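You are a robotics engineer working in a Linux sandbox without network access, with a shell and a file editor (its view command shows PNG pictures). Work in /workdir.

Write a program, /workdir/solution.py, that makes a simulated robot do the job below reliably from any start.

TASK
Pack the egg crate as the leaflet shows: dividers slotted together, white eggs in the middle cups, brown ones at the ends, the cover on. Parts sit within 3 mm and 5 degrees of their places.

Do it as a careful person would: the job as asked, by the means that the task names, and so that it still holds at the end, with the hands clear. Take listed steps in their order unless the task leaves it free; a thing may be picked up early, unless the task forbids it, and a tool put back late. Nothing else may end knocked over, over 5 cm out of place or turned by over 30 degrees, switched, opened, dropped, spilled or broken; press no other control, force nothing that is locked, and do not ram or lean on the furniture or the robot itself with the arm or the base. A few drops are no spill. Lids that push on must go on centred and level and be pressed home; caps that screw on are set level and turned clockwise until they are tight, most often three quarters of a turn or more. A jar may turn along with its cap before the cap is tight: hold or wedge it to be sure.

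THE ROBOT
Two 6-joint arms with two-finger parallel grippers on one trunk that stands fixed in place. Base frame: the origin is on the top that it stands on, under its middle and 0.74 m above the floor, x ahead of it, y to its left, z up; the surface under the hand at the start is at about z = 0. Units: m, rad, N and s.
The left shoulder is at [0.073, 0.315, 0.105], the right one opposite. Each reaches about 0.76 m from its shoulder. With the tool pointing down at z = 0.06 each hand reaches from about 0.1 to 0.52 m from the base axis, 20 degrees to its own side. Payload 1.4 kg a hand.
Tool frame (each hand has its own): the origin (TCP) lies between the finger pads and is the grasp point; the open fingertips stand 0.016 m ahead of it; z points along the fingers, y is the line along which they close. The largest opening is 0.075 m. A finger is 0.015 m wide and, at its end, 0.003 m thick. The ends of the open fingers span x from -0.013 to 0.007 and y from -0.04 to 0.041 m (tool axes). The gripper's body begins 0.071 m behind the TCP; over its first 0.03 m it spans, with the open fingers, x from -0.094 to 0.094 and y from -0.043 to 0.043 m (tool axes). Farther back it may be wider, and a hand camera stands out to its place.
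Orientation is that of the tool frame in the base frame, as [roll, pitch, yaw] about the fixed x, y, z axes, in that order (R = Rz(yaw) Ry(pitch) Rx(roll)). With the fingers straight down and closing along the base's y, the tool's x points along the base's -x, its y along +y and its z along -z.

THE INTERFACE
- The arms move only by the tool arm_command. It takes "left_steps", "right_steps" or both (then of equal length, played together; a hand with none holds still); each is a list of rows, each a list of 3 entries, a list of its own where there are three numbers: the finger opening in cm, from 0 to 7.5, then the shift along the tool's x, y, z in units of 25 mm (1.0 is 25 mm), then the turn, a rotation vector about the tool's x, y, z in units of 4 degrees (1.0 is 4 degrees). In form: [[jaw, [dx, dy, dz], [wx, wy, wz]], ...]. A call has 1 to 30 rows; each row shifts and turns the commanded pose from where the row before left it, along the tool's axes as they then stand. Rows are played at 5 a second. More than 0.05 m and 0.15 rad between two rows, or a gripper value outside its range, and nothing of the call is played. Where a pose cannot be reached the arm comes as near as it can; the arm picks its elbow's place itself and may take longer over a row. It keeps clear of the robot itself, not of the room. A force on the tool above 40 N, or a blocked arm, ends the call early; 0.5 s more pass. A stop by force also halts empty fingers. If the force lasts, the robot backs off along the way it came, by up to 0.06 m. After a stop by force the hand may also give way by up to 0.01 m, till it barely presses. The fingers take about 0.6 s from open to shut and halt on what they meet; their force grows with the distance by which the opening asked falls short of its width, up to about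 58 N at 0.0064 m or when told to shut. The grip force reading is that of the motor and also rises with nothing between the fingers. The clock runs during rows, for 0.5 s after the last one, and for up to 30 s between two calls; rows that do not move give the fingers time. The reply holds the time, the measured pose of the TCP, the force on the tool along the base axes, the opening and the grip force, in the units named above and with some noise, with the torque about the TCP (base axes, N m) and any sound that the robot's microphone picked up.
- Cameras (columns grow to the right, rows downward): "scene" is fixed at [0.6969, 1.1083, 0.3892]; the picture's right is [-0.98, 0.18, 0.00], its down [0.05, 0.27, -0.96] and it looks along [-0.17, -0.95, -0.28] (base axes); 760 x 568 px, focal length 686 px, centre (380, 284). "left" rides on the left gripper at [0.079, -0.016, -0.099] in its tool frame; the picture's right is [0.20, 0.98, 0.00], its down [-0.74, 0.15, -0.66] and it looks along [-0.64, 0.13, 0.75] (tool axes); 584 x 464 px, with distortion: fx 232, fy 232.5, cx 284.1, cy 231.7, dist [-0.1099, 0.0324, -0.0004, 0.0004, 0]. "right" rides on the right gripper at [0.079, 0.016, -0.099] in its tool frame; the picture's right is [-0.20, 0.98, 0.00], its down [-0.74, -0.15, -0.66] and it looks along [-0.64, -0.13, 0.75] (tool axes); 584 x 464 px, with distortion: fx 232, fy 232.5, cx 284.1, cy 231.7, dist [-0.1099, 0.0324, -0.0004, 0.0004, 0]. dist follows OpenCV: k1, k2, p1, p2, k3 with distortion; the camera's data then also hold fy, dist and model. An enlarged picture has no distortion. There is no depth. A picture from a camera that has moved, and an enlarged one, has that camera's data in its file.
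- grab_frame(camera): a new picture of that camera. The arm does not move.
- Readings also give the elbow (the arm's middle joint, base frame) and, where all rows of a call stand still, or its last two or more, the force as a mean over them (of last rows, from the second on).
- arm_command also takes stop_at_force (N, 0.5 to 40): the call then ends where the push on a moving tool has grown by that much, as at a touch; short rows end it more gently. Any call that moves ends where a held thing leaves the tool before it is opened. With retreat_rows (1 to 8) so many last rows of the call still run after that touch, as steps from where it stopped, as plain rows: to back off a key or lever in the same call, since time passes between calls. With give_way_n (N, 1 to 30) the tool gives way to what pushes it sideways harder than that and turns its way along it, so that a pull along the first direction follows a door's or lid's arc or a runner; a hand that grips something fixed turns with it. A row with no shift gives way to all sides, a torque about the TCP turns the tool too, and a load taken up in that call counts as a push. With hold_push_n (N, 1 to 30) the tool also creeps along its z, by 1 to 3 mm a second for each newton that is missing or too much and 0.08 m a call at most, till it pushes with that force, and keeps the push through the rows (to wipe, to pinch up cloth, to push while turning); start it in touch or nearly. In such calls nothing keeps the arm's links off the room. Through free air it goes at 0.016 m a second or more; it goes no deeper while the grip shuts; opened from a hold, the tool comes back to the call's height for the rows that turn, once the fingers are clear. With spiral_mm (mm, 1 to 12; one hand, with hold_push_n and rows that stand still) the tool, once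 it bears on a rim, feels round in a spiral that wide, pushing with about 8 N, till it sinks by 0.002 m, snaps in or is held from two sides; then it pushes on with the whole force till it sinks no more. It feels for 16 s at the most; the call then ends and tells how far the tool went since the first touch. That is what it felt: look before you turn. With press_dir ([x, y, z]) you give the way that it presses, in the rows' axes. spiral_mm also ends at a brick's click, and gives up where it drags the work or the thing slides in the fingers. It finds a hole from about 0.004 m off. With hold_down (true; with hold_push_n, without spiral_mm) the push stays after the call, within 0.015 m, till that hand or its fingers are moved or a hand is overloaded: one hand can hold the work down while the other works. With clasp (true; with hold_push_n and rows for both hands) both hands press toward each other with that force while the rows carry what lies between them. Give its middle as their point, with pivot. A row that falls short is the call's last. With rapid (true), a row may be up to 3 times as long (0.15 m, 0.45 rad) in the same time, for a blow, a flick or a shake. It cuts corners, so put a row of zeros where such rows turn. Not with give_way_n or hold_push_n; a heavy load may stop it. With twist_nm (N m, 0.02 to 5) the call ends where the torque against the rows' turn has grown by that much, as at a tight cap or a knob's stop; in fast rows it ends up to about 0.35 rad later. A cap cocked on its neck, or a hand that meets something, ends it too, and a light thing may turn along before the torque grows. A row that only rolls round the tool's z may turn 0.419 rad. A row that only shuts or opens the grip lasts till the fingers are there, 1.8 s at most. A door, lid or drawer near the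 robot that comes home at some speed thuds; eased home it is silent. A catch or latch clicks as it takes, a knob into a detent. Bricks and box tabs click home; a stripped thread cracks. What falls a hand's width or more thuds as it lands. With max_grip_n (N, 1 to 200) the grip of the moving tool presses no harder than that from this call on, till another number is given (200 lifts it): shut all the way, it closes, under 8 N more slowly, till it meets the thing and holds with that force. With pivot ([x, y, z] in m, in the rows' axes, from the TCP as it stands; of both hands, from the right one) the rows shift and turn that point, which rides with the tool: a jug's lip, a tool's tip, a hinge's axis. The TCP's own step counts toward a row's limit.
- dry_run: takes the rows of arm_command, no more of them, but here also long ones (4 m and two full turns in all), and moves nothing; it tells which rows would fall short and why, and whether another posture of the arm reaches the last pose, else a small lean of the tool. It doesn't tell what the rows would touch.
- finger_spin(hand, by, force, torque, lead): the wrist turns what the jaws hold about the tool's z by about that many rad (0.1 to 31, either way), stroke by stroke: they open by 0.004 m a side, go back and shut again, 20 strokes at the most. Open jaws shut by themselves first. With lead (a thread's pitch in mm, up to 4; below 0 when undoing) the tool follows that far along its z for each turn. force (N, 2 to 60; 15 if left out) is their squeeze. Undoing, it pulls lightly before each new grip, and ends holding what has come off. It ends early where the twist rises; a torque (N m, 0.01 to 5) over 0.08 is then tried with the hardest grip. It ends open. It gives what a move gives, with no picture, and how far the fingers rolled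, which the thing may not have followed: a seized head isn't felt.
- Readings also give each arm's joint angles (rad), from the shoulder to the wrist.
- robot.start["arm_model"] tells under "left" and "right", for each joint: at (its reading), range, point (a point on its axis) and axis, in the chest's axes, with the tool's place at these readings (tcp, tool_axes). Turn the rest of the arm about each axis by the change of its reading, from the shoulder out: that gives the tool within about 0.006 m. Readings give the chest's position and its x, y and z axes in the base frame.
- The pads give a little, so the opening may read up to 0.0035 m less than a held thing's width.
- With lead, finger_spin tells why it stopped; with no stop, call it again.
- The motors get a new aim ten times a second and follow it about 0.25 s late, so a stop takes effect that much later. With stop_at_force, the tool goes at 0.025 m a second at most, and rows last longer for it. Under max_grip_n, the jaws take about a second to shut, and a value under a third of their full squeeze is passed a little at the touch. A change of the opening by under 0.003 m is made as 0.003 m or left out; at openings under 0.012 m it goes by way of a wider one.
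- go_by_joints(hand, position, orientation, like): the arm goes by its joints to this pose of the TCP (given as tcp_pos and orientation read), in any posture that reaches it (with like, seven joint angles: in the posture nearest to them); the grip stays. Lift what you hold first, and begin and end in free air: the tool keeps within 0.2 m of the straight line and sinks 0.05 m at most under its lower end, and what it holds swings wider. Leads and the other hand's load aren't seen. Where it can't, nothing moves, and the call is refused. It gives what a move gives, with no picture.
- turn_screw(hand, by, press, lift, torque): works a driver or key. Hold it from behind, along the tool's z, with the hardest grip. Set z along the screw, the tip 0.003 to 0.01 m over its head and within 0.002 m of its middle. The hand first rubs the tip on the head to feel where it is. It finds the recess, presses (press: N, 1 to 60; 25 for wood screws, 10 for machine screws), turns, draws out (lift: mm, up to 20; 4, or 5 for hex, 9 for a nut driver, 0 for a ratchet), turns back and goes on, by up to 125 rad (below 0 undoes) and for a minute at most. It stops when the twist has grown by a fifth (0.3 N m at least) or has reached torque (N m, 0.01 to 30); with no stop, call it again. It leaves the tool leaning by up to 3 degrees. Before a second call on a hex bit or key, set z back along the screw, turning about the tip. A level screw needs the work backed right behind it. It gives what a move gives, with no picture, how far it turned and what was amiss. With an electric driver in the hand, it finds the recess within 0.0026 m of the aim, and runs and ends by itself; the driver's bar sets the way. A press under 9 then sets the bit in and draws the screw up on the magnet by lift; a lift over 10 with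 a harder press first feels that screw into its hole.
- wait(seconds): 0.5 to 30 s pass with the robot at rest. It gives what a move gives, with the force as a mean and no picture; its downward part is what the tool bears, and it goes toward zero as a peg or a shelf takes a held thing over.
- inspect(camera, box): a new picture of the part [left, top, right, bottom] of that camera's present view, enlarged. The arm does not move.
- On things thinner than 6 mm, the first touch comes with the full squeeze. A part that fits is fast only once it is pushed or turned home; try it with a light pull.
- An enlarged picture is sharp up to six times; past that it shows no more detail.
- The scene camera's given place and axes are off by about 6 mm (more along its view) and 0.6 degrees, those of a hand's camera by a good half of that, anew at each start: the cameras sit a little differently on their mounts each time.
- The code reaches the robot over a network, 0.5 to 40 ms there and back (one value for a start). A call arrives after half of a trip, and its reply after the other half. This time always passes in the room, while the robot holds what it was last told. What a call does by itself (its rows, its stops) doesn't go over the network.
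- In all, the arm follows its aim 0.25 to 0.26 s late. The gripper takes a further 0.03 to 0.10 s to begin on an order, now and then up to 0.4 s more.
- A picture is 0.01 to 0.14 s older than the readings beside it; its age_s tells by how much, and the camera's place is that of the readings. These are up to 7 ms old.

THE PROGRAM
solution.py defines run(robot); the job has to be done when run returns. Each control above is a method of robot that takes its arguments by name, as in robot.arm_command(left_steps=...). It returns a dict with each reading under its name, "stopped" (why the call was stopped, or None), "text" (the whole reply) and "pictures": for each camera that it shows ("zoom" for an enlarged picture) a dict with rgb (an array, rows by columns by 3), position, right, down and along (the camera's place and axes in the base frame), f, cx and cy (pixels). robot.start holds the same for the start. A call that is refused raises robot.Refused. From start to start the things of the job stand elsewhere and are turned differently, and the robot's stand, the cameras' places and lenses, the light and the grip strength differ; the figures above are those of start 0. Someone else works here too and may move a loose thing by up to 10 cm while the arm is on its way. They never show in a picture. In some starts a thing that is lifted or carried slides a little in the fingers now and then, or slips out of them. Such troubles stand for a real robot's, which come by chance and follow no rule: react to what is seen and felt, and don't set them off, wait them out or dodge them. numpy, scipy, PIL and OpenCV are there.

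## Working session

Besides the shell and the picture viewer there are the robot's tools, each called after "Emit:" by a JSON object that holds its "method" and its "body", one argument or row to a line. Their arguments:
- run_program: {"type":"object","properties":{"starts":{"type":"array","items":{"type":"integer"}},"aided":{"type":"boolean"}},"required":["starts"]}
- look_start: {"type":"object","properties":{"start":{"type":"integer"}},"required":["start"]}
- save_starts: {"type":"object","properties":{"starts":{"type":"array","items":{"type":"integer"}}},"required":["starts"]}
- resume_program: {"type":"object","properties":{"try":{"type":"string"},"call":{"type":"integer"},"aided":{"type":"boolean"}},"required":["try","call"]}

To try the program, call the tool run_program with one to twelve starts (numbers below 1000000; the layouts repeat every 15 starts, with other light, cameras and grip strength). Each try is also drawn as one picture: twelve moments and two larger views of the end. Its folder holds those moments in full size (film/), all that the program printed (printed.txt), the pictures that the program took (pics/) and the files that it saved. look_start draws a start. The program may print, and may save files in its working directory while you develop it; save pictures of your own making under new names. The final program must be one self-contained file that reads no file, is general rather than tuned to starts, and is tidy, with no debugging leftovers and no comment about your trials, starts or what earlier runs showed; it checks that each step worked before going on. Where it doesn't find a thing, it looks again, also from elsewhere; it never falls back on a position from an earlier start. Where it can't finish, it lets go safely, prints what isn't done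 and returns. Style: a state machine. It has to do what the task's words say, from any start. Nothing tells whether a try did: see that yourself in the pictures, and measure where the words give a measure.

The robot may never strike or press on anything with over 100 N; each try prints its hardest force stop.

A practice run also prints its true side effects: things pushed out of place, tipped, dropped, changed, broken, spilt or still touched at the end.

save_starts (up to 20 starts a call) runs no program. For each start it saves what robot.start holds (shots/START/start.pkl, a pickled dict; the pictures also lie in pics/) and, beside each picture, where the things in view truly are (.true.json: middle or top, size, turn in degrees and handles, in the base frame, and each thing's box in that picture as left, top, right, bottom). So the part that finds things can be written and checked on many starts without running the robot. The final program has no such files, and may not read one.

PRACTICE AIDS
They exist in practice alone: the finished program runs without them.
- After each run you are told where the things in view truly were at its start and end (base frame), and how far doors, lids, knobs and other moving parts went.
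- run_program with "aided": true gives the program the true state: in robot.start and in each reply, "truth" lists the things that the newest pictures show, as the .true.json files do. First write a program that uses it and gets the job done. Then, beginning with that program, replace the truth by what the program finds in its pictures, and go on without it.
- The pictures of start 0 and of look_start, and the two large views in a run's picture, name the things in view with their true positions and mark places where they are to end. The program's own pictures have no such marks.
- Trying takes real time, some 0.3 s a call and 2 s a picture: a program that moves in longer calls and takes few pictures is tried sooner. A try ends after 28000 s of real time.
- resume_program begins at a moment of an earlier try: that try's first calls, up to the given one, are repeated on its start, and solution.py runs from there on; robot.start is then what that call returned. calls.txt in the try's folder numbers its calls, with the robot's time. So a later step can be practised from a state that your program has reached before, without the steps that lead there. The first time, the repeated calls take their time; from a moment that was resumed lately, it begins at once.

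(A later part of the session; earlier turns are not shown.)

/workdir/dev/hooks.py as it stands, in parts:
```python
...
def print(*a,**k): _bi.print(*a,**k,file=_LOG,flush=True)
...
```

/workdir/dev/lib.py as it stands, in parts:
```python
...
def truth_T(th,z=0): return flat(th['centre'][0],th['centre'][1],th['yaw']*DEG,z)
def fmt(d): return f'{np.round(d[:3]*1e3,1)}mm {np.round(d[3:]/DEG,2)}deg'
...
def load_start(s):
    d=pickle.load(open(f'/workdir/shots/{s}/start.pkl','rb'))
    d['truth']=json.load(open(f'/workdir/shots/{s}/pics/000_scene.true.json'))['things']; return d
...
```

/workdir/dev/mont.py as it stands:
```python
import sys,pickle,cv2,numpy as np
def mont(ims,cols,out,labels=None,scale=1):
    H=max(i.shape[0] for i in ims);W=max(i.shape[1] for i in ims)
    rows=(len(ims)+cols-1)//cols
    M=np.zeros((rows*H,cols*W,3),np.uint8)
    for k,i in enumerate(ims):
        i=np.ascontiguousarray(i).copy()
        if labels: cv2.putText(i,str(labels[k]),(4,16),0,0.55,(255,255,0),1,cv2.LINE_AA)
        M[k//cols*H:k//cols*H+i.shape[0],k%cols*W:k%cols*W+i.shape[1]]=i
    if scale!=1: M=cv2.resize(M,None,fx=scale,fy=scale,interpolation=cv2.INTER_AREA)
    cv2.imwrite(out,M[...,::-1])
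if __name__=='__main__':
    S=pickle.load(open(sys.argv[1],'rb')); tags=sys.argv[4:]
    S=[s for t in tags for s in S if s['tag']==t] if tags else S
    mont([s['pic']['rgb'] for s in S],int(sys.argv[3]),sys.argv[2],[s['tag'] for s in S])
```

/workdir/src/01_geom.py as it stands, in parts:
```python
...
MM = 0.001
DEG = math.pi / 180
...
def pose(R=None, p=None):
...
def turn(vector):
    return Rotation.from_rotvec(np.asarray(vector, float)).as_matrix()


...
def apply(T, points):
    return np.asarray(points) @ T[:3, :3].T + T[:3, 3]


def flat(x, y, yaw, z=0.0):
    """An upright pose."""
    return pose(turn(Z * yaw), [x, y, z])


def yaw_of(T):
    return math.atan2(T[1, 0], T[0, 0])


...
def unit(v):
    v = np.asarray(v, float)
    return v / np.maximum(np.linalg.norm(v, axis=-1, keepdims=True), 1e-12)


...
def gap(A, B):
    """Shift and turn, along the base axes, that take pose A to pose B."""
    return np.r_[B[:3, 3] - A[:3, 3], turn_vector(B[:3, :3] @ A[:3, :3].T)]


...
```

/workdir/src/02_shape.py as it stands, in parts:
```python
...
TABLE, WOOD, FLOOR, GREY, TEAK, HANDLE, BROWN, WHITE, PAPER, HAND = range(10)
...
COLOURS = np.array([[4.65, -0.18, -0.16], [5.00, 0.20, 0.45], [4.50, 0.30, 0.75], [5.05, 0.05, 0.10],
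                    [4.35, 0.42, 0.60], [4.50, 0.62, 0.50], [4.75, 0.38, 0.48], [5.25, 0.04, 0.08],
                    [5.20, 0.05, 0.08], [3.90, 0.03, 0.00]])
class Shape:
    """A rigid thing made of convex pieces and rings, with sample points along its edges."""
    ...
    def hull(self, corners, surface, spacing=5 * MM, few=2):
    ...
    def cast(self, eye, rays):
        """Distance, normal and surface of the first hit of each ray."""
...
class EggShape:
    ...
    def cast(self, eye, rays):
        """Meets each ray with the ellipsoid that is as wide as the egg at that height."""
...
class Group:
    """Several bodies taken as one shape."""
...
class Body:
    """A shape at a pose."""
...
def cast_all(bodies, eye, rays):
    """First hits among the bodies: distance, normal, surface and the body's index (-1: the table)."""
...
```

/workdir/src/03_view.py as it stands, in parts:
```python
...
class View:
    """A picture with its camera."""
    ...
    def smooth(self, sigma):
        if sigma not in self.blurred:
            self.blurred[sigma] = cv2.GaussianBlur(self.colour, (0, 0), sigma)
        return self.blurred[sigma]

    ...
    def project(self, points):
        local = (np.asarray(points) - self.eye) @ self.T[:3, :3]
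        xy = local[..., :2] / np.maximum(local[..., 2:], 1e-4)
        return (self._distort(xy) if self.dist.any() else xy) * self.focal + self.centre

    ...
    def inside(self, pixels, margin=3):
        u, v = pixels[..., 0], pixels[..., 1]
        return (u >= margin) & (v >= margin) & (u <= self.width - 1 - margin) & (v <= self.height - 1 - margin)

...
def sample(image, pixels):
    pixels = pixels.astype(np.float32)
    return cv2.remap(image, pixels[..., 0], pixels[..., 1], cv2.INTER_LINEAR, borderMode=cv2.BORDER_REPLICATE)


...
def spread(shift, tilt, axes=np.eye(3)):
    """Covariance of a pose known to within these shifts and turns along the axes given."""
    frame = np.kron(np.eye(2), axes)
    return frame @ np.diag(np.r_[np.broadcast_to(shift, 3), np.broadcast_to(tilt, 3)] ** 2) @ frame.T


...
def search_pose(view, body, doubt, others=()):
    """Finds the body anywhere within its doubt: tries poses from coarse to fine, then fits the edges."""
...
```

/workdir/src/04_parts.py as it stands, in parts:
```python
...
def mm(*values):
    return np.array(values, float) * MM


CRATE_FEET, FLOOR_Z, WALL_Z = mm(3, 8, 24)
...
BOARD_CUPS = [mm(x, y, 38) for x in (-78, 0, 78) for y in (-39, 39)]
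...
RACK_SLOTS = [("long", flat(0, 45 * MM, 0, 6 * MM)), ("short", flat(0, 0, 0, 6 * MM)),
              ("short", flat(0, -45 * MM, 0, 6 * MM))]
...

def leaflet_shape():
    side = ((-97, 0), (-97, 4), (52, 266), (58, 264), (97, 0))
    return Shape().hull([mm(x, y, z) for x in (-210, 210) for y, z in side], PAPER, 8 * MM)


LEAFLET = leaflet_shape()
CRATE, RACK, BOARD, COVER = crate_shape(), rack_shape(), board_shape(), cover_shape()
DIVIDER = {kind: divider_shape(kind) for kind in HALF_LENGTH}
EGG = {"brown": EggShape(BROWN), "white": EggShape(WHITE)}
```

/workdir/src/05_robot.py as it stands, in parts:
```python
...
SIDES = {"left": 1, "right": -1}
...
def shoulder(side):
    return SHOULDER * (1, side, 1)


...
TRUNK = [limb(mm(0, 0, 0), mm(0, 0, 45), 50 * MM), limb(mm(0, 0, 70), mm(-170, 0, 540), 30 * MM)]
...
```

```bash
cd /workdir; cat runs/017_start10/log.txt; cat > dev/t7.py <<'E'
from lib import *
S=pickle.load(open('/workdir/runs/017_start10/shots.pkl','rb')); S2=pickle.load(open('/workdir/runs/017_start14/shots.pkl','rb'))
d=load_start(10)
ims=[s[1]['rgb'] for s in S[1:]]+[d['pictures']['right']['rgb']]+[s[1]['rgb'] for s in S2[1:]]+[cv2.resize(d['pictures']['scene']['rgb'],(584,436))]
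mont(ims,3,'/workdir/v/a.png',[s[0] for s in S[1:]]+['r0']+[s[0] for s in S2[1:]]+['sc'],0.8)
E
cd dev; python3 t7.py
```

```text
      l 12r at [191.2 452.9 281.7] lag (-1.2 -1.1 1.5 | -0.03 -0.20 0.11) F[-0.1  0.7 -0.2] w75.1 g0.0
      r 9r at [ 252.5 -354.3  282.8] lag (-0.0 0.7 0.4 | 0.13 -0.15 -0.06) F[0.3 1.  0.1] w75.1 g0.0
      l 4r at [200.5 442.4 283. ] lag (0.8 -1.1 0.2 | 0.10 -0.21 -0.35) F[-0.2 -0.5 -0.7] w75.1 g0.0
   see v1 left left: s0.80 n108 (4.3 4.0 -3.4 | -0.10 0.60 0.22)
      l 11r at [256.5 266.  283.2] lag (0.3 -0.7 -0.0 | 0.24 -0.15 -0.21) F[-0.3 -0.2  0.4] w75.1 g0.1
      l 11r at [144.7 119.5 282.8] lag (-0.3 -0.6 0.4 | -0.09 -0.06 -0.27) F[ 0.  -0.5 -1.3] w75.1 g0.0
      r 15r at [ 143.3 -120.   282.2] lag (1.1 1.1 1.0 | 0.08 -0.22 -0.13) F[ 0.  -0.1 -0.3] w75.1 g0.1
   see v2 right right: s0.88 n100 (3.1 4.6 -0.2 | -0.60 -0.05 0.05)
      r 11r at [ 256.6 -266.   282.7] lag (0.2 0.7 0.5 | 0.01 0.13 0.25) F[0.2 0.9 0.2] w75.1 g0.0
```

View /workdir/v/a.png

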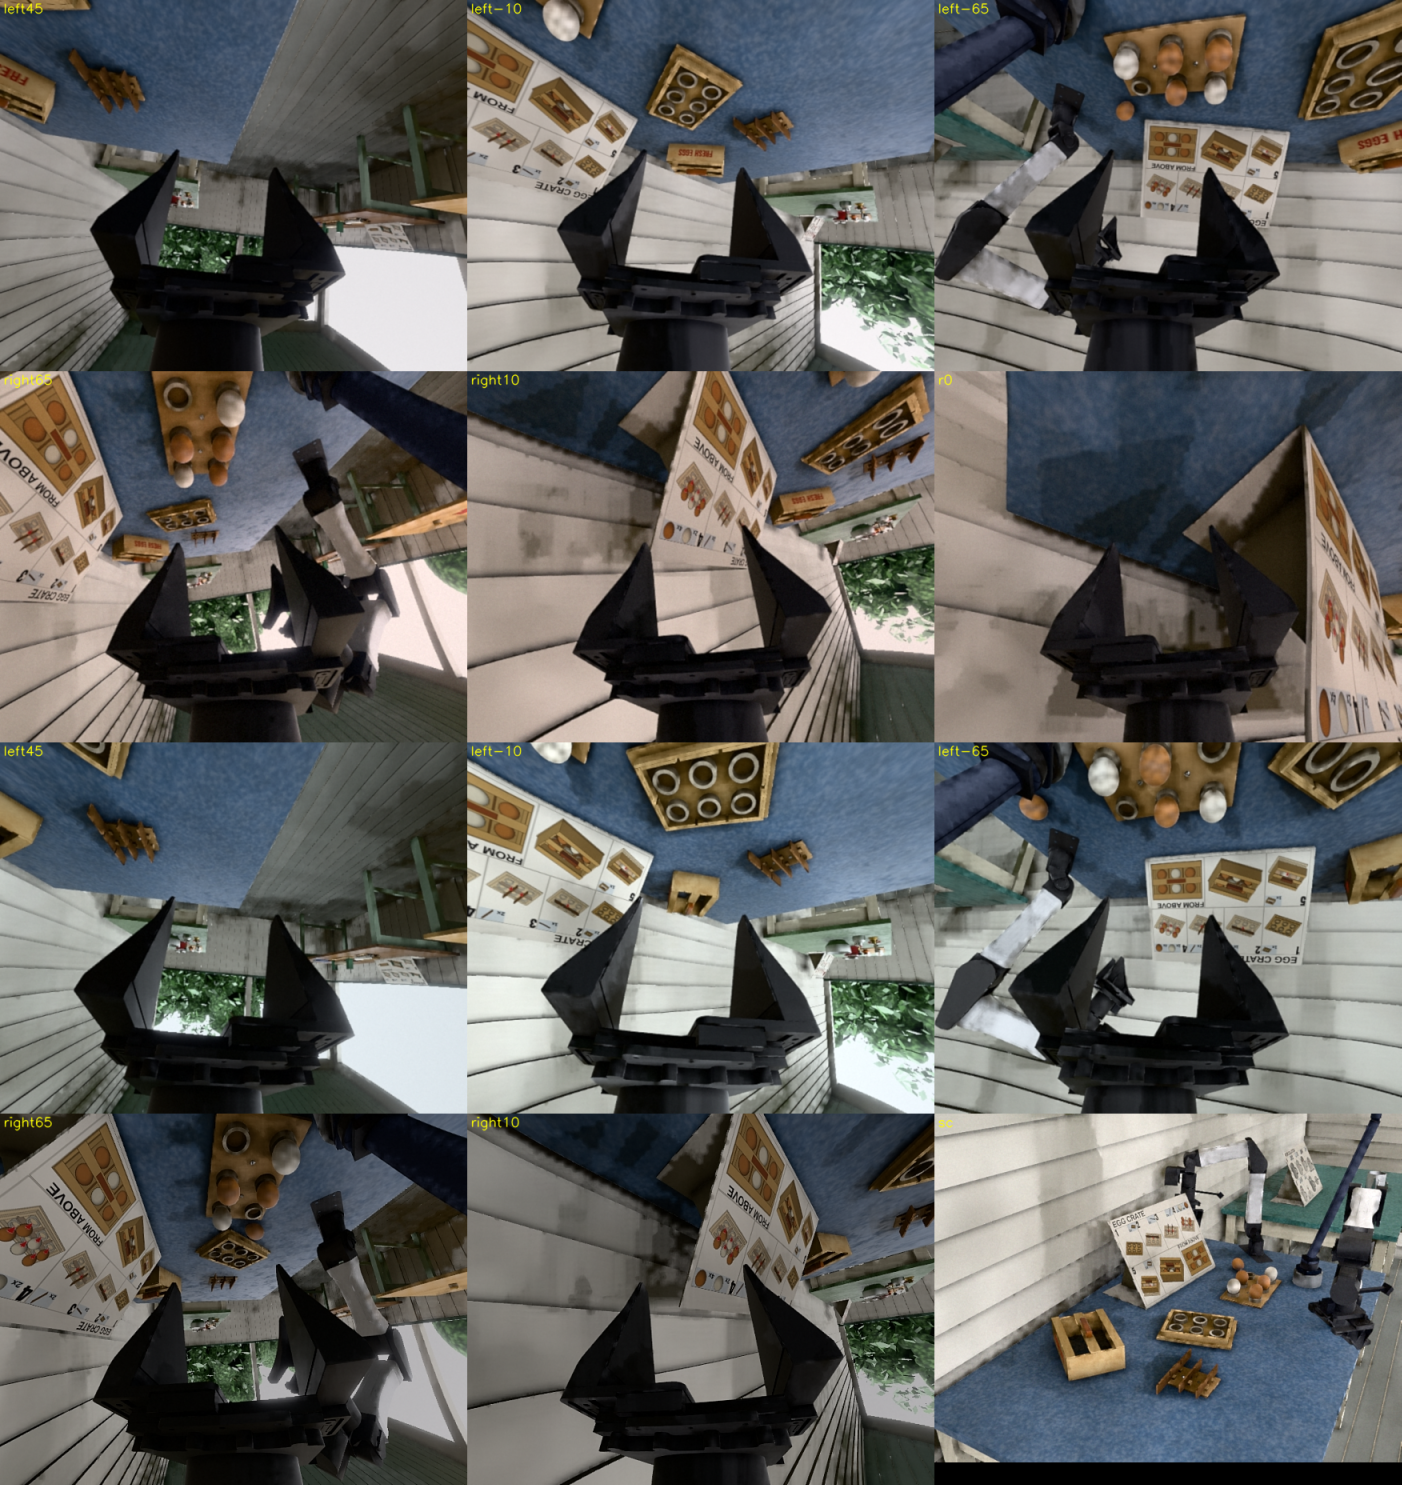

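```bash
cd /workdir; cat > dev/t7.py <<'E'
from lib import *
def tones(view,hidden):
    grid=np.array([(x,y,0) for x in np.arange(0.05,0.75,0.02) for y in np.arange(-0.4,0.65,0.02)])
    px=view.project(grid); ok=view.inside(px)&np.isinf(cast_all(hidden,view.eye,unit(grid-view.eye))[0])
    c=sample(view.smooth(1.0),px[ok][None])[0]; w=c[:,1]+c[:,2]
    return np.median(c[w<=np.quantile(w,0.5)],0)
ims=[]
for s,k in((10,2),(0,3),(6,2),(8,4),(9,3),(11,2),(14,5),(28,2),(0,0),(9,0),(28,0),(5,2)):
    tag,pic,T,occ,_=pickle.load(open(f'/workdir/runs/017_start{s}/shots.pkl','rb'))[k]
    v=View(pic); t=tones(v,occ); print(s,tag,t)
    d=v.smooth(0.8)-t; w=d[...,1]+d[...,2]
    im=cv2.applyColorMap(np.clip(w/1.5*255,0,255).astype(np.uint8),cv2.COLORMAP_TURBO)[...,::-1]
    ims.append(im[:300] if k else im[200:500,100:684])
mont(ims,3,'/workdir/v/a.png',None,0.8)
E
cd dev; python3 t7.py
```

```text
10 left-10 [ 4.602 -0.177 -0.188]
0 left-65 [ 4.551 -0.06  -0.067]
6 left-10 [ 5.016 -0.13  -0.176]
8 right65 [ 4.696 -0.124 -0.107]
9 left-65 [ 4.697 -0.096 -0.008]
11 left-10 [ 4.912 -0.102 -0.127]
14 right10 [ 4.482 -0.094 -0.12 ]
28 left-10 [ 4.632 -0.164 -0.131]
0 scene [ 4.383 -0.115 -0.139]
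9 scene [ 4.805 -0.063 -0.039]
28 scene [ 4.721 -0.145 -0.108]
5 left-10 [ 4.578 -0.089 -0.087]
```

View /workdir/v/a.png

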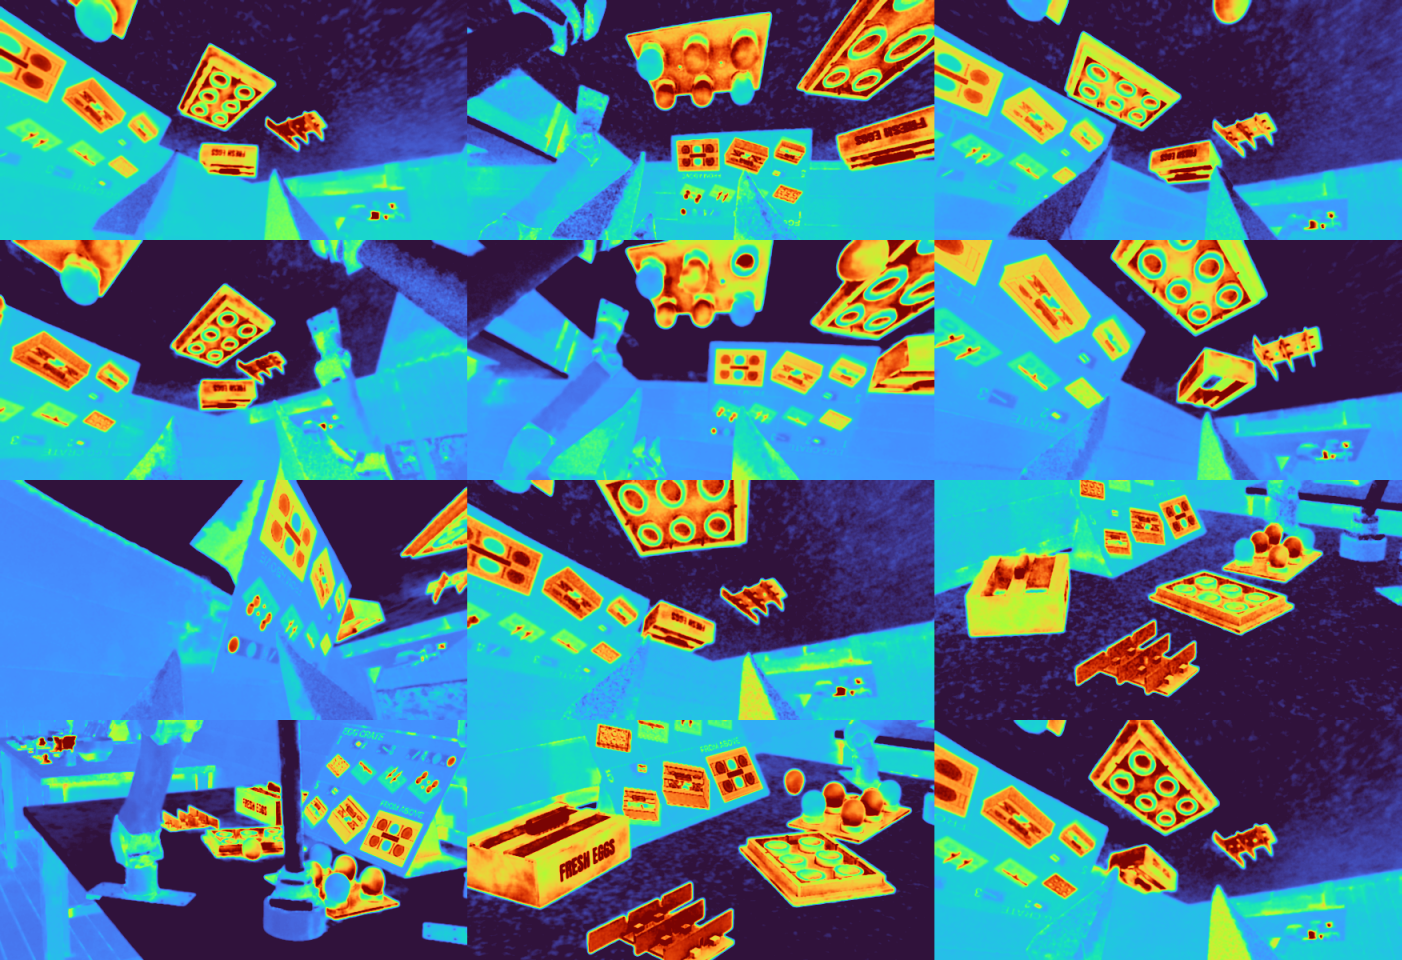

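```bash
cd /workdir; cat > dev/t7.py <<'E'
from lib import *
out=[]
for s in (28,15,16):
    d=load_start(s); v=View(d['pictures']['scene']); L=truth_T([t for t in d['truth'] if 'leaflet' in t['name']][0])
    f=search_pose(v,Body(LEAFLET,L),spread(8*MM,.6*DEG)); print(f.support,fmt(gap(L,f.T))); L=f.T
    x,t=np.meshgrid(np.arange(-220,220,.5),np.arange(310,-10,-.5))
    P=np.stack([x,-97+t*math.cos(60.4*DEG),4+t*math.sin(60.4*DEG)],-1)*MM
    im=sample(v.rgb,v.project(apply(L,P))).copy()
    for a in range(-200,201,50): cv2.line(im,((a+220)*2,0),((a+220)*2,640),(0,255,0),1); cv2.putText(im,str(a),((a+220)*2,12),0,.4,(255,255,0))
    for a in range(0,301,50): cv2.line(im,(0,(310-a)*2),(880,(310-a)*2),(0,255,0),1); cv2.putText(im,str(a),(0,(310-a)*2),0,.4,(255,255,0))
    out.append(im)
mont(out[:2],2,'/workdir/v/a.png')
E
cd dev; python3 t7.py
```

```text
0.7192118226600985 [ 0.5  2.4 -1.1]mm [ 0.46  0.39 -0.25]deg
0.3333333333333333 [10.3 18.5  1.9]mm [ 0.69 -0.91  0.71]deg
0.49044585987261147 [  9.9 -12.5  -2.7]mm [-0.18 -0.57  0.7 ]deg
```

View /workdir/v/a.png

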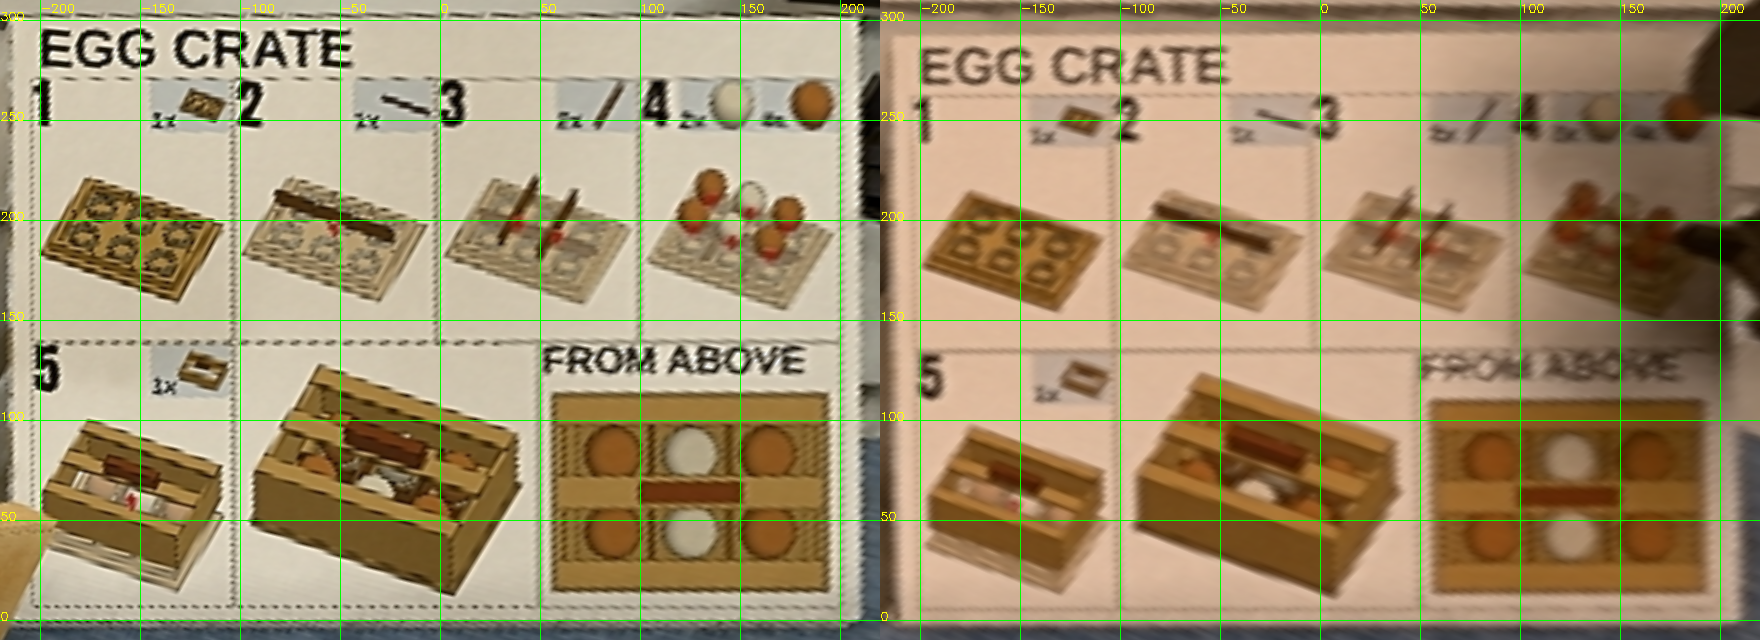

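```bash
cd /workdir; python3 - <<'E'
import re
p='src/04_parts.py'; s=open(p).read()
a=s.index('def leaflet_shape'); b=s.index('LEAFLET = ')
s=s[:a]+'''def leaflet_shape():
    """A tent of card; it is known by the drawings on its face."""
    side = ((-97, 0), (-97, 4), (52, 266), (58, 264), (97, 0))
    shape = Shape().hull([mm(x, y, z) for x in (-210, 210) for y, z in side], PAPER, 0)
    up, out = unit([0, 149, 262]), unit([0, -262, 149])
    for drawing in (((56, 15), (56, 113), (194.5, 113), (194.5, 15)),
                    ((-95, 47), (-93, 78), (-60, 127), (39, 94), (40, 67), (7, 13)),
                    ((-199, 47), (-198, 68), (-177, 100), (-109, 77), (-109, 57), (-131, 25)),
                    ((-199, 182), (-177, 221), (-109, 199), (-131, 159))):
        shape.hull([mm(x, -97, 4) + (s * up + d * out) * MM for x, s in drawing for d in (-1, 0.2)], FLOOR, 6 * MM)
    return shape


'''+s[b:]
s=s.rstrip('\n')+'\n'
open(p,'w').write(s)
E
cat > src/09_find.py <<'E'


# ---------------------------------------------------------------- finding things anywhere

WOODEN = (WOOD, FLOOR, TEAK, HANDLE)


def table_points(spacing):
    """A grid over the table within reach of the arms."""
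    points = np.array([(x, y, 0) for x in np.arange(-0.25, 1.0, spacing) for y in np.arange(-0.9, 1.1, spacing)])
    return points[np.min([np.linalg.norm(points - shoulder(side), axis=1) for side in SIDES.values()], 0) < 0.9]


class Tones:
    """What a view shows by its colours alone, from -1 (no) to 1 (yes): `wood`, and `solid` for anything
    bright that isn't the table. Where known bodies stand, both say little."""

    def __init__(self, view, known):
        u, v = np.meshgrid(np.arange(1, view.width, 3), np.arange(1, view.height, 3))
        rays = view.rays(np.c_[u.ravel(), v.ravel()])
        taken = np.isfinite(cast_all(known, view.eye, rays)[0]).reshape(u.shape)
        self.free = cv2.resize(cv2.dilate(taken.astype(np.uint8), np.ones((3, 3))), None, fx=3, fy=3,
                               interpolation=cv2.INTER_NEAREST)
        self.free = np.pad(self.free, (0, 3), "edge")[:view.height, :view.width] == 0
        colour = view.smooth(0.7)
        ground = view.project(table_points(30 * MM))
        ground = np.round(ground[view.inside(ground)]).astype(int)
        seen = colour[ground[:, 1], ground[:, 0]] if len(ground) else COLOURS[:1]
        cool = seen[:, 1] + seen[:, 2]
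        table = np.median(seen[cool <= np.quantile(cool, 0.35)], axis=0)
        self.view, self.warmth, light = view, (colour - table)[..., 1:].sum(2), colour[..., 0] - table[0]
        solid = np.minimum((self.warmth - 0.2) / 0.08, (light + 0.65) / 0.15)
        self.wood, self.solid = (np.where(self.free, np.clip(tone, -1, 1), -0.3).astype(np.float32)
                                 for tone in ((self.warmth - 0.65) / 0.15, solid))

    def at(self, tone, points):
        pixels = self.view.project(points)
        return np.where(self.view.inside(pixels, 0), sample(tone, pixels), -0.3)


@functools.lru_cache(maxsize=2000)
def pattern(shape, azimuth, elevation):
    """Points on and just around a shape as seen from one side, with weights for their tones."""
    middle = (shape.corners.min(0) + shape.corners.max(0)) / 2
    axes = turn(Z * azimuth) @ turn(-Y * elevation)
    eye, span = middle + 0.6 * axes[:, 0], np.abs((shape.corners - middle) @ axes).max(0)
    pitch = math.sqrt(span[1] * span[2]) / (9 if shape is LEAFLET else 6)
    a, b = np.meshgrid(*(np.arange(-half - 1.5 * pitch, half + 2 * pitch, pitch) for half in span[1:]))
    rays = unit(middle + a.reshape(-1, 1) * axes[:, 1] + b.reshape(-1, 1) * axes[:, 2] - eye)
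    dist, _, surface = shape.cast(eye, rays)
    hit = np.isfinite(dist)
    on = hit & (np.isin(surface, WOODEN) | isinstance(shape, EggShape))
    near = cv2.dilate(on.reshape(a.shape).astype(np.uint8), np.ones((3, 3))).ravel() > 0
    around = near & (~hit | (surface == PAPER))
    weights = on / max(on.sum(), 20) - around / max(around.sum(), 20)
    return (eye + rays * np.where(hit, dist, 0.6)[:, None])[on | around], weights[on | around] / 2


def likely_poses(tones, tone, shape, z, azimuths, spacing, least):
    """Upright poses at which the shape's outline agrees best with the tones, the best first."""
    view = tones.view
    places = table_points(spacing) + Z * z
    middle = Z * (shape.corners[:, 2].min() + shape.corners[:, 2].max()) / 2
    size = np.ptp(shape.corners[:, 0]) / 4
    probes = places[:, None] + middle + size * np.array([0 * X, X, -X, Y, -Y, -Z / 2])
    places = places[(tones.at(tone, probes) > 0).sum(1) >= 2]
    toward = view.eye - places - middle
    bearing = np.arctan2(toward[:, 1], toward[:, 0])
    level = np.round(np.arcsin(unit(toward)[:, 2]) / (12 * DEG)).clip(1, 7)
    scores = np.zeros((len(places), len(azimuths)))
    for step, (k, azimuth) in itertools.product(set(level), enumerate(azimuths)):
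        points, weights = pattern(shape, azimuth, step * 12 * DEG)
        for part in np.array_split(np.flatnonzero(level == step), len(places) // 20000 + 1):
            if len(part) and len(points):
                turned = points @ turn(np.outer(bearing[part] - azimuth, Z)).swapaxes(1, 2)
                scores[part, k] = tones.at(tone, turned + places[part, None]) @ weights
    found = []
    for i, k in zip(*np.unravel_index(np.argsort(-scores, axis=None)[:600], scores.shape)):
        T = flat(*places[i, :2], bearing[i] - azimuths[k], z)
        if scores[i, k] > least and all(np.linalg.norm(T[:3, 3] - U[:3, 3]) > 1.5 * size or abs(math.remainder(
                yaw_of(T) - yaw_of(U), azimuths[-1] + azimuths[0])) > 0.6 for _, U in found):
            found.append((scores[i, k], T))
    return found
E
cat > dev/t8.py <<'E'
from lib import *
RACKG=Group([Body(RACK,np.eye(4))]+[Body(DIVIDER[k],S) for k,S in RACK_SLOTS])
def truths(s):
    tr={}
    for t in load_start(s)['truth']: tr.setdefault(t['name'],[]).append(t)
    L=truth_T(tr['long divider'][0]); c=np.mean([t['centre'] for t in tr['long divider']+tr['short divider']],0)
    if (L[:3,3]-c)@L[:3,1]<0: L=L@flat(0,0,math.pi)
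    ws=np.array([t['centre'] for t in tr['white hen egg']]); 
    return dict(crate=truth_T(tr['egg crate'][0]),cover=truth_T(tr['crate cover'][0]),leaflet=truth_T(tr['leaflet'][0]),rack=L@flat(0,-.045,0),board=flat(*ws.mean(0)[:2],tr['white hen egg'][0]['yaw']*DEG)),tr
KINDS=dict(leaflet=(LEAFLET,0,2),cover=(COVER,0,1),crate=(CRATE,CRATE_FEET,1),board=(BOARD,0,1),rack=(RACKG,0,2))
if __name__=='__main__':
  for s in map(int,sys.argv[1:]):
    TT,_=truths(s)
    for tag,pic,T,occ,_ in pickle.load(open(f'/workdir/runs/017_start{s}/shots.pkl','rb')):
        if tag in('left45','right10'): continue
        v=View(pic); v.T=T; t0=time.time(); tones=Tones(v,occ+TRUNK); line=f'{s} {tag:8s}'
        for name,(shape,z,halves) in KINDS.items():
            P=likely_poses(tones,tones.wood,shape,z,tuple((np.arange(15*halves)+.5)*12*DEG),15*MM,0.3)
            line+=f' |{name[:4]}'
            for sc,U in P[:3]:
                d=np.linalg.norm((U-TT[name])[:2,3]); a=math.remainder(yaw_of(U)-yaw_of(TT[name]),halves*math.pi)/DEG
                line+=f' {sc:.2f}'+(f'[{d*1e3:.0f},{a:.0f}]' if d<.07 and abs(a)<25 else '')
        print(line,f'{time.time()-t0:.1f}s')
E
cd dev; python3 t8.py 0 8 9 10 11 14
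```

```text
0 scene    |leaf 0.70 0.47 0.44 |cove 0.72[55,-9] 0.67 0.64 |crat 0.89[44,4] 0.57 0.55 |boar 0.75 0.71 0.66 |rack 0.78[27,6] 0.71 0.58 2.5s
0 left-10  |leaf 0.54[68,8] 0.54 0.41 |cove 0.78[39,8] 0.67 0.67 |crat 0.88[18,3] 0.62 0.54 |boar 0.77 0.60 0.58 |rack 0.82[12,3] 0.71 0.61 1.7s
0 left-65  |leaf 0.62[16,-1] 0.38 0.38 |cove 0.72[38,-0] 0.67 0.66 |crat 0.67 0.61 0.58 |boar 0.63 0.63[22,9] 0.59 |rack 0.58 0.55 0.54 1.4s
0 right65  |leaf 0.50 0.44[31,-7] 0.43 |cove 0.73[52,-0] 0.68 0.59 |crat 0.67 0.58 0.55 |boar 0.67[38,-0] 0.63 0.56 |rack 0.55 0.52 0.50 1.6s
8 scene    |leaf 0.61[19,-1] 0.48 0.43 |cove 0.79[6,4] 0.41 0.37 |crat 0.75 0.52 0.51 |boar 0.74[16,-0] 0.56 0.53 |rack 0.77[5,-3] 0.76 0.54 1.1s
8 left-10  |leaf 0.67[35,9] 0.44 0.41 |cove 0.79[10,1] 0.67 0.53 |crat 0.55 0.54 0.50 |boar 0.59 0.57 0.54 |rack 0.52 0.52 0.51 1.3s
8 left-65  |leaf 0.63[29,2] 0.38 0.38 |cove 0.61 0.59 0.53 |crat 0.65 0.65[13,-1] 0.56 |boar 0.83[10,-5] 0.66 0.65 |rack 0.59 0.58 0.56 1.1s
8 right65  |leaf 0.44 0.42 0.40 |cove 0.72 0.67 0.58 |crat 0.69[34,3] 0.64 0.54 |boar 0.67 0.56 0.56 |rack 0.62[58,0] 0.59 0.58 1.1s
9 scene    |leaf 0.58[46,1] 0.43 0.39 |cove 0.55 0.50 0.47 |crat 0.58 0.50 0.48 |boar 0.63 0.50[69,-23] 0.49 |rack 0.73[30,-6] 0.67 0.59 1.5s
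9 left-10  |leaf 0.43 0.42 0.40 |cove 0.66 0.57 0.54 |crat 0.61 0.60 0.59 |boar 0.67 0.63 0.60 |rack 0.66 0.62 0.62 1.2s
9 left-65  |leaf 0.35 0.32 0.32 |cove 0.38 0.38 0.37 |crat 0.58 0.55 0.52 |boar 0.58 0.51 0.49 |rack 0.56 0.55 0.55 0.9s
9 right65  |leaf 0.52[32,1] 0.41 0.39 |cove 0.55 0.46 0.46[56,5] |crat 0.65[16,-6] 0.56 0.51 |boar 0.62 0.55[63,-5] 0.54 |rack 0.70[34,1] 0.68 0.50 1.7s
10 scene    |leaf 0.79[13,-5] 0.49 0.45 |cove 0.66[12,7] 0.55 0.51 |crat 0.87[6,-3] 0.69 0.63 |boar 0.77 0.74[9,-1] 0.63 |rack 0.73[4,-5] 0.67 0.58 1.5s
10 left-10  |leaf 0.53[8,-9] 0.48 0.43 |cove 0.89[26,3] 0.74 0.69 |crat 0.73[10,3] 0.63 0.51 |boar 0.59 0.57 0.57 |rack 0.83[4,4] 0.76 0.58 1.3s
10 left-65  |leaf 0.49 0.44[27,-3] 0.40 |cove 0.64 0.56 0.56 |crat 0.64 0.61 0.59[6,-2] |boar 0.70[13,1] 0.66 0.65 |rack 0.54 0.52 0.50 1.3s
10 right65  |leaf 0.42[23,-0] 0.38 0.37 |cove 0.74[16,25] 0.72[28,-12] 0.67 |crat 0.67[33,9] 0.58 0.56 |boar 0.70[34,0] 0.69 0.61 |rack 0.52 0.51 0.50 1.3s
11 scene    |leaf 0.69[11,4] 0.46 0.41 |cove 0.79[5,-6] 0.55 0.54 |crat 0.82[11,0] 0.56 0.53 |boar 0.79 0.72 0.60[9,8] |rack 0.81[11,3] 0.76 0.59 1.3s
11 left-10  |leaf 0.48 0.44 0.42 |cove 0.82[16,-4] 0.55 0.52 |crat 0.61 0.58 0.55 |boar 0.66 0.65 0.63 |rack 0.76[19,-3] 0.73 0.61 1.2s
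11 left-65  |leaf 0.37 0.36 0.35[23,-1] |cove 0.34 0.32 |crat 0.49 0.49 0.46 |boar 0.53 0.52 0.43 |rack 0.54 0.50 0.46 0.7s
11 right65  |leaf 0.36 0.35 0.35 |cove 0.64 0.60[58,6] 0.56 |crat 0.68 0.62 0.59[51,-2] |boar 0.63 0.62 0.58 |rack 0.53 0.50 0.48 1.2s
14 scene    |leaf 0.68[11,-0] 0.46 0.45 |cove 0.88[12,1] 0.69 0.68 |crat 0.74[8,5] 0.55 0.53 |boar 0.69 0.61 0.56 |rack 0.79 0.78[6,-5] 0.63 1.6s
14 left-10  |leaf 0.45[23,-2] 0.41 0.41 |cove 0.76[18,-9] 0.63 0.62 |crat 0.66[14,-2] 0.61 0.58 |boar 0.59 0.58 0.56 |rack 0.69[21,-1] 0.65 0.54 1.3s
14 left-65  |leaf 0.65[31,6] 0.40 0.36 |cove 0.60 0.56 0.55 |crat 0.59 0.50 0.49 |boar 0.57 0.52 0.50[28,-6] |rack 0.54 0.52 0.51 1.2s
14 right65  |leaf 0.49[41,2] 0.38 0.37 |cove 0.48 0.41 0.40 |crat 0.68[19,4] 0.64 0.48 |boar 0.57[22,9] 0.52 0.50 |rack 0.57 0.54[15,5] 0.52 1.4s
```

```bash
cd /workdir; python3 - <<'E'
p='src/09_find.py'; s=open(p).read()
s=s.replace('''    """What a view shows by its colours alone, from -1 (no) to 1 (yes): `wood`, and `solid` for anything
    bright that isn't the table. Where known bodies stand, both say little."""''','''    """Two things that a view shows by its colours alone, from -1 (no) to 1 (yes): wood, and anything
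    bright that isn't the table. Where known bodies stand, both say little."""''')
s=s.replace('''        self.wood, self.solid = (np.where(self.free, np.clip(tone, -1, 1), -0.3).astype(np.float32)
                                 for tone in ((self.warmth - 0.65) / 0.15, solid))

    def at(self, tone, points):
        pixels = self.view.project(points)
        return np.where(self.view.inside(pixels, 0), sample(tone, pixels), -0.3)
''','''        tones = np.clip(np.dstack([(self.warmth - 0.65) / 0.15, solid]), -1, 1)
        self.image = np.where(self.free[..., None], tones, UNSEEN).astype(np.float32)

    def at(self, points):
        pixels = self.view.project(points)
        return np.where(self.view.inside(pixels, 0)[..., None], sample(self.image, pixels), UNSEEN)
''')
s=s.replace('''WOODEN = (WOOD, FLOOR, TEAK, HANDLE)
''','''WOODEN = (WOOD, FLOOR, TEAK, HANDLE)
UNSEEN = -0.3
''')
a=s.index('    on = hit & (np.isin'); b=s.index('def likely_poses')
s=s[:a]+'''    on = hit & (surface != PAPER)
    around = ~on & (cv2.dilate(on.reshape(a.shape).astype(np.uint8), np.ones((3, 3))).ravel() > 0)
    wooden = np.isin(surface, WOODEN) | around & (not isinstance(shape, EggShape))
    weights = np.c_[wooden, ~wooden] * (on / max(on.sum(), 20) - around / max(around.sum(), 20))[:, None] / 2
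    return (eye + rays * np.where(hit, dist, 0.6)[:, None])[on | around], weights[on | around]


'''+s[b:]
s=s.replace('def likely_poses(tones, tone, shape,','def likely_poses(tones, shape,')
s=s.replace('(tones.at(tone, probes) > 0).sum(1) >= 2]','(tones.at(probes)[..., int(isinstance(shape, EggShape))] > 0).sum(1) >= 2]')
s=s.replace('scores[part, k] = tones.at(tone, turned + places[part, None]) @ weights','scores[part, k] = (tones.at(turned + places[part, None]) * weights).sum((1, 2))')
open(p,'w').write(s)
p='dev/t8.py'; s=open(p).read()
s=s.replace("board=(BOARD,0,1)","board=(BOARDG,0,1)").replace("def truths","BOARDG=Group([Body(BOARD,np.eye(4))]+[Body(EGG['brown'],pose(p=c)) for c in BOARD_CUPS])\ndef truths")
s=s.replace("tones,tones.wood,","tones,")
s=s.replace("line+=f' {sc:.2f}'+(f'[{d*1e3:.0f},{a:.0f}]' if d<.07 and abs(a)<25 else '')","""ray=unit(U[:3,3]-v.eye); D=spread(mm(10,10,3),np.array([1.5,1.5,6])*DEG); D[:3,:3]+=np.outer(ray,ray)*(.05*np.linalg.norm(U[:3,3]-v.eye))**2
                f=search_pose(v,Body(shape,U),D,occ+TRUNK); a=math.remainder(yaw_of(f.T)-yaw_of(TT[name]),halves*math.pi)/DEG
                e=np.linalg.norm(np.cross(unit(f.T[:3,3]-v.eye),TT[name][:3,3]-v.eye))
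                line+=f' {sc*100:.0f}:{f.support*100:.0f}/{f.count}'+(f'*' if e<.06 and abs(a)<7 else '')""")
open(p,'w').write(s)
E
cd dev; python3 t8.py 0 8 9 > /tmp/a & python3 t8.py 10 11 14 > /tmp/b; wait; cat /tmp/a /tmp/b
```

```text
0 scene    |leaf 70:100/225* 47:19/42 44:10/22 |cove 72:71/556* 67:24/193 64:33/208 |crat 88:81/642* 57:17/136 56:26/232 |boar 78:21/106 73:14/74 71:21/101 |rack 78:87/788* 71:61/551 58:37/300 7.5s
0 left-10  |leaf 54:96/171* 54:25/56 41:22/49 |cove 78:90/373* 67:37/172 67:32/155 |crat 84:94/719* 60:25/207 60:36/302 |boar 78:19/97 78:20/91 74:18/92 |rack 82:65/761* 71:55/652 61:34/356 6.8s
0 left-65  |leaf 62:100/222* 38:39/89 38:19/43 |cove 72:92/282* 67:34/247 66:91/277* |crat 70:33/304 67:27/204 62:13/96 |boar 88:65/447* 76:15/73 73:21/100 |rack 58:34/391 55:35/325 54:30/283 6.9s
0 right65  |leaf 50:25/57 44:93/181* 43:28/64 |cove 73:63/306* 68:30/226 59:47/264 |crat 64:24/193 58:45/404 55:49/424 |boar 71:59/401* 69:18/113 66:23/135 |rack 55:58/623 52:66/723* 50:48/404 7.0s
8 scene    |leaf 61:96/216* 48:16/35 43:0/0 |cove 79:65/539* 41:36/301* 37:18/144 |crat 76:31/251 56:15/123 54:22/176 |boar 78:55/405* 69:19/140 66:20/142 |rack 77:56/700* 76:43/544 54:20/283 6.2s
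8 left-10  |leaf 67:96/216* 44:27/61 41:16/37 |cove 79:62/440* 67:23/98 53:20/93 |crat 57:26/222 53:22/179 52:16/139 |boar 76:18/84 75:34/207 73:20/107 |rack 52:24/274 52:37/297 51:19/232 7.4s
8 left-65  |leaf 63:95/210* 38:0/0 38:17/36 |cove 61:37/181 59:27/164 53:27/115 |crat 72:37/324 67:95/597* 63:36/307 |boar 76:13/65 75:56/339* 75:24/120 |rack 59:24/218 58:23/213 56:41/329 6.2s
8 right65  |leaf 44:29/59 42:25/53 40:0/0 |cove 72:79/432* 67:78/428* 58:33/224 |crat 69:78/620* 61:33/286 55:77/619* |boar 81:27/156 77:22/113 75:11/59 |rack 62:52/594* 59:43/501 58:25/252 6.8s
9 scene    |leaf 58:97/211* 43:28/64 39:37/82 |cove 55:30/231 50:21/94 47:31/232 |crat 55:20/133 52:30/246 49:53/425 |boar 69:22/93 64:15/73 63:18/74 |rack 73:78/623* 67:56/439 59:40/276 6.0s
9 left-10  |leaf 43:14/31 42:14/32 40:20/45 |cove 66:76/481* 57:28/171 54:26/202 |crat 67:18/157 64:16/128 61:32/264 |boar 77:6/31 76:24/147 74:18/93 |rack 66:24/234 62:27/252 62:39/447 7.9s
9 left-65  |leaf 35:93/211* 32:0/0 32:12/25 |cove 38:19/137 38:14/98 37:17/117 |crat 66:28/220 63:25/190 61:18/152 |boar 69:36/195 63:16/101 63:32/191 |rack 56:26/242 55:31/242 55:18/169 6.9s
9 right65  |leaf 52:96/218* 41:33/75 39:30/50 |cove 55:34/232 46:28/129 46:53/336* |crat 56:71/638* 53:22/141 48:15/115 |boar 65:16/79 63:10/50 63:10/53 |rack 70:77/786* 68:74/776 50:17/197 7.5s
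10 scene    |leaf 79:100/225* 49:21/47 45:18/40 |cove 66:70/569* 55:25/126 51:19/124 |crat 84:83/718* 73:30/245 65:68/588* |boar 81:7/35 80:62/346* 78:11/56 |rack 73:67/762* 67:46/511 58:29/269 7.3s
10 left-10  |leaf 53:95/177* 48:16/36 43:24/54 |cove 89:83/465* 74:40/190 69:51/280 |crat 68:19/162 64:81/671* 56:13/113 |boar 82:19/107 79:7/38 79:7/35 |rack 83:58/677* 76:45/538 58:29/270 7.3s
10 left-65  |leaf 49:17/38 44:98/222* 40:0/0 |cove 64:31/168 56:27/209 56:27/149 |crat 69:17/147 69:22/165 60:12/84 |boar 86:58/397* 79:21/117 78:30/161 |rack 54:47/263 52:32/163 50:12/127 7.1s
10 right65  |leaf 42:93/206* 38:15/33 37:15/35 |cove 74:80/481* 72:80/480* 67:48/253 |crat 65:71/616* 57:18/136 53:29/270 |boar 69:13/66 67:11/64 66:11/65 |rack 52:19/230 51:32/378 50:41/320 6.9s
11 scene    |leaf 69:100/226* 46:17/39 41:19/44 |cove 79:82/554* 55:82/554* 54:18/110 |crat 75:92/711* 60:29/232 59:22/163 |boar 79:8/43 75:11/53 75:10/52 |rack 81:74/855* 76:55/639 59:15/184 6.6s
11 left-10  |leaf 48:15/34 44:16/35 42:13/26 |cove 82:79/572* 55:36/234 52:79/574* |crat 70:23/189 64:42/318 62:12/103 |boar 78:19/75 77:18/88 73:11/68 |rack 76:61/766* 73:53/672 61:28/249 7.2s
11 left-65  |leaf 37:0/0 36:0/0 35:94/213* |cove 34:22/143 32:18/137 |crat 58:22/185 58:15/125 58:21/169 |boar 62:16/81 60:22/96 60:20/129 |rack 54:21/203 50:19/172 46:23/219 5.8s
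11 right65  |leaf 36:15/27 35:17/38 35:0/0 |cove 64:65/365* 60:63/377* 56:37/230 |crat 57:40/355 54:72/651* 51:29/254 |boar 61:4/24 59:10/61 58:3/19 |rack 53:34/416 50:29/350 48:32/264 7.0s
14 scene    |leaf 68:100/225* 46:25/55 45:12/27 |cove 88:58/360* 69:26/133 68:65/411* |crat 71:72/561* 56:24/184 55:32/276 |boar 84:15/64 83:11/53 81:13/68 |rack 79:37/441 78:69/629* 63:27/251 6.6s
14 left-10  |leaf 45:93/166* 41:17/38 41:15/33 |cove 76:70/545* 63:27/201 62:42/269 |crat 65:18/151 58:97/637* 55:18/155 |boar 83:14/77 76:13/70 74:10/47 |rack 69:57/683* 65:44/544 54:28/247 6.8s
14 left-65  |leaf 65:98/222* 40:19/44 36:0/0 |cove 60:19/86 56:28/192 55:24/181 |crat 69:17/145 56:34/284 55:11/70 |boar 82:18/91 81:26/131 80:31/176 |rack 54:26/243 52:10/132 51:27/173 6.9s
14 right65  |leaf 49:98/222* 38:0/0 37:23/52 |cove 48:24/133 41:25/140 40:26/139 |crat 57:29/232 46:25/206 46:74/652* |boar 65:12/59 63:13/69 63:12/65 |rack 57:20/183 54:70/757* 52:35/421 7.1s
```

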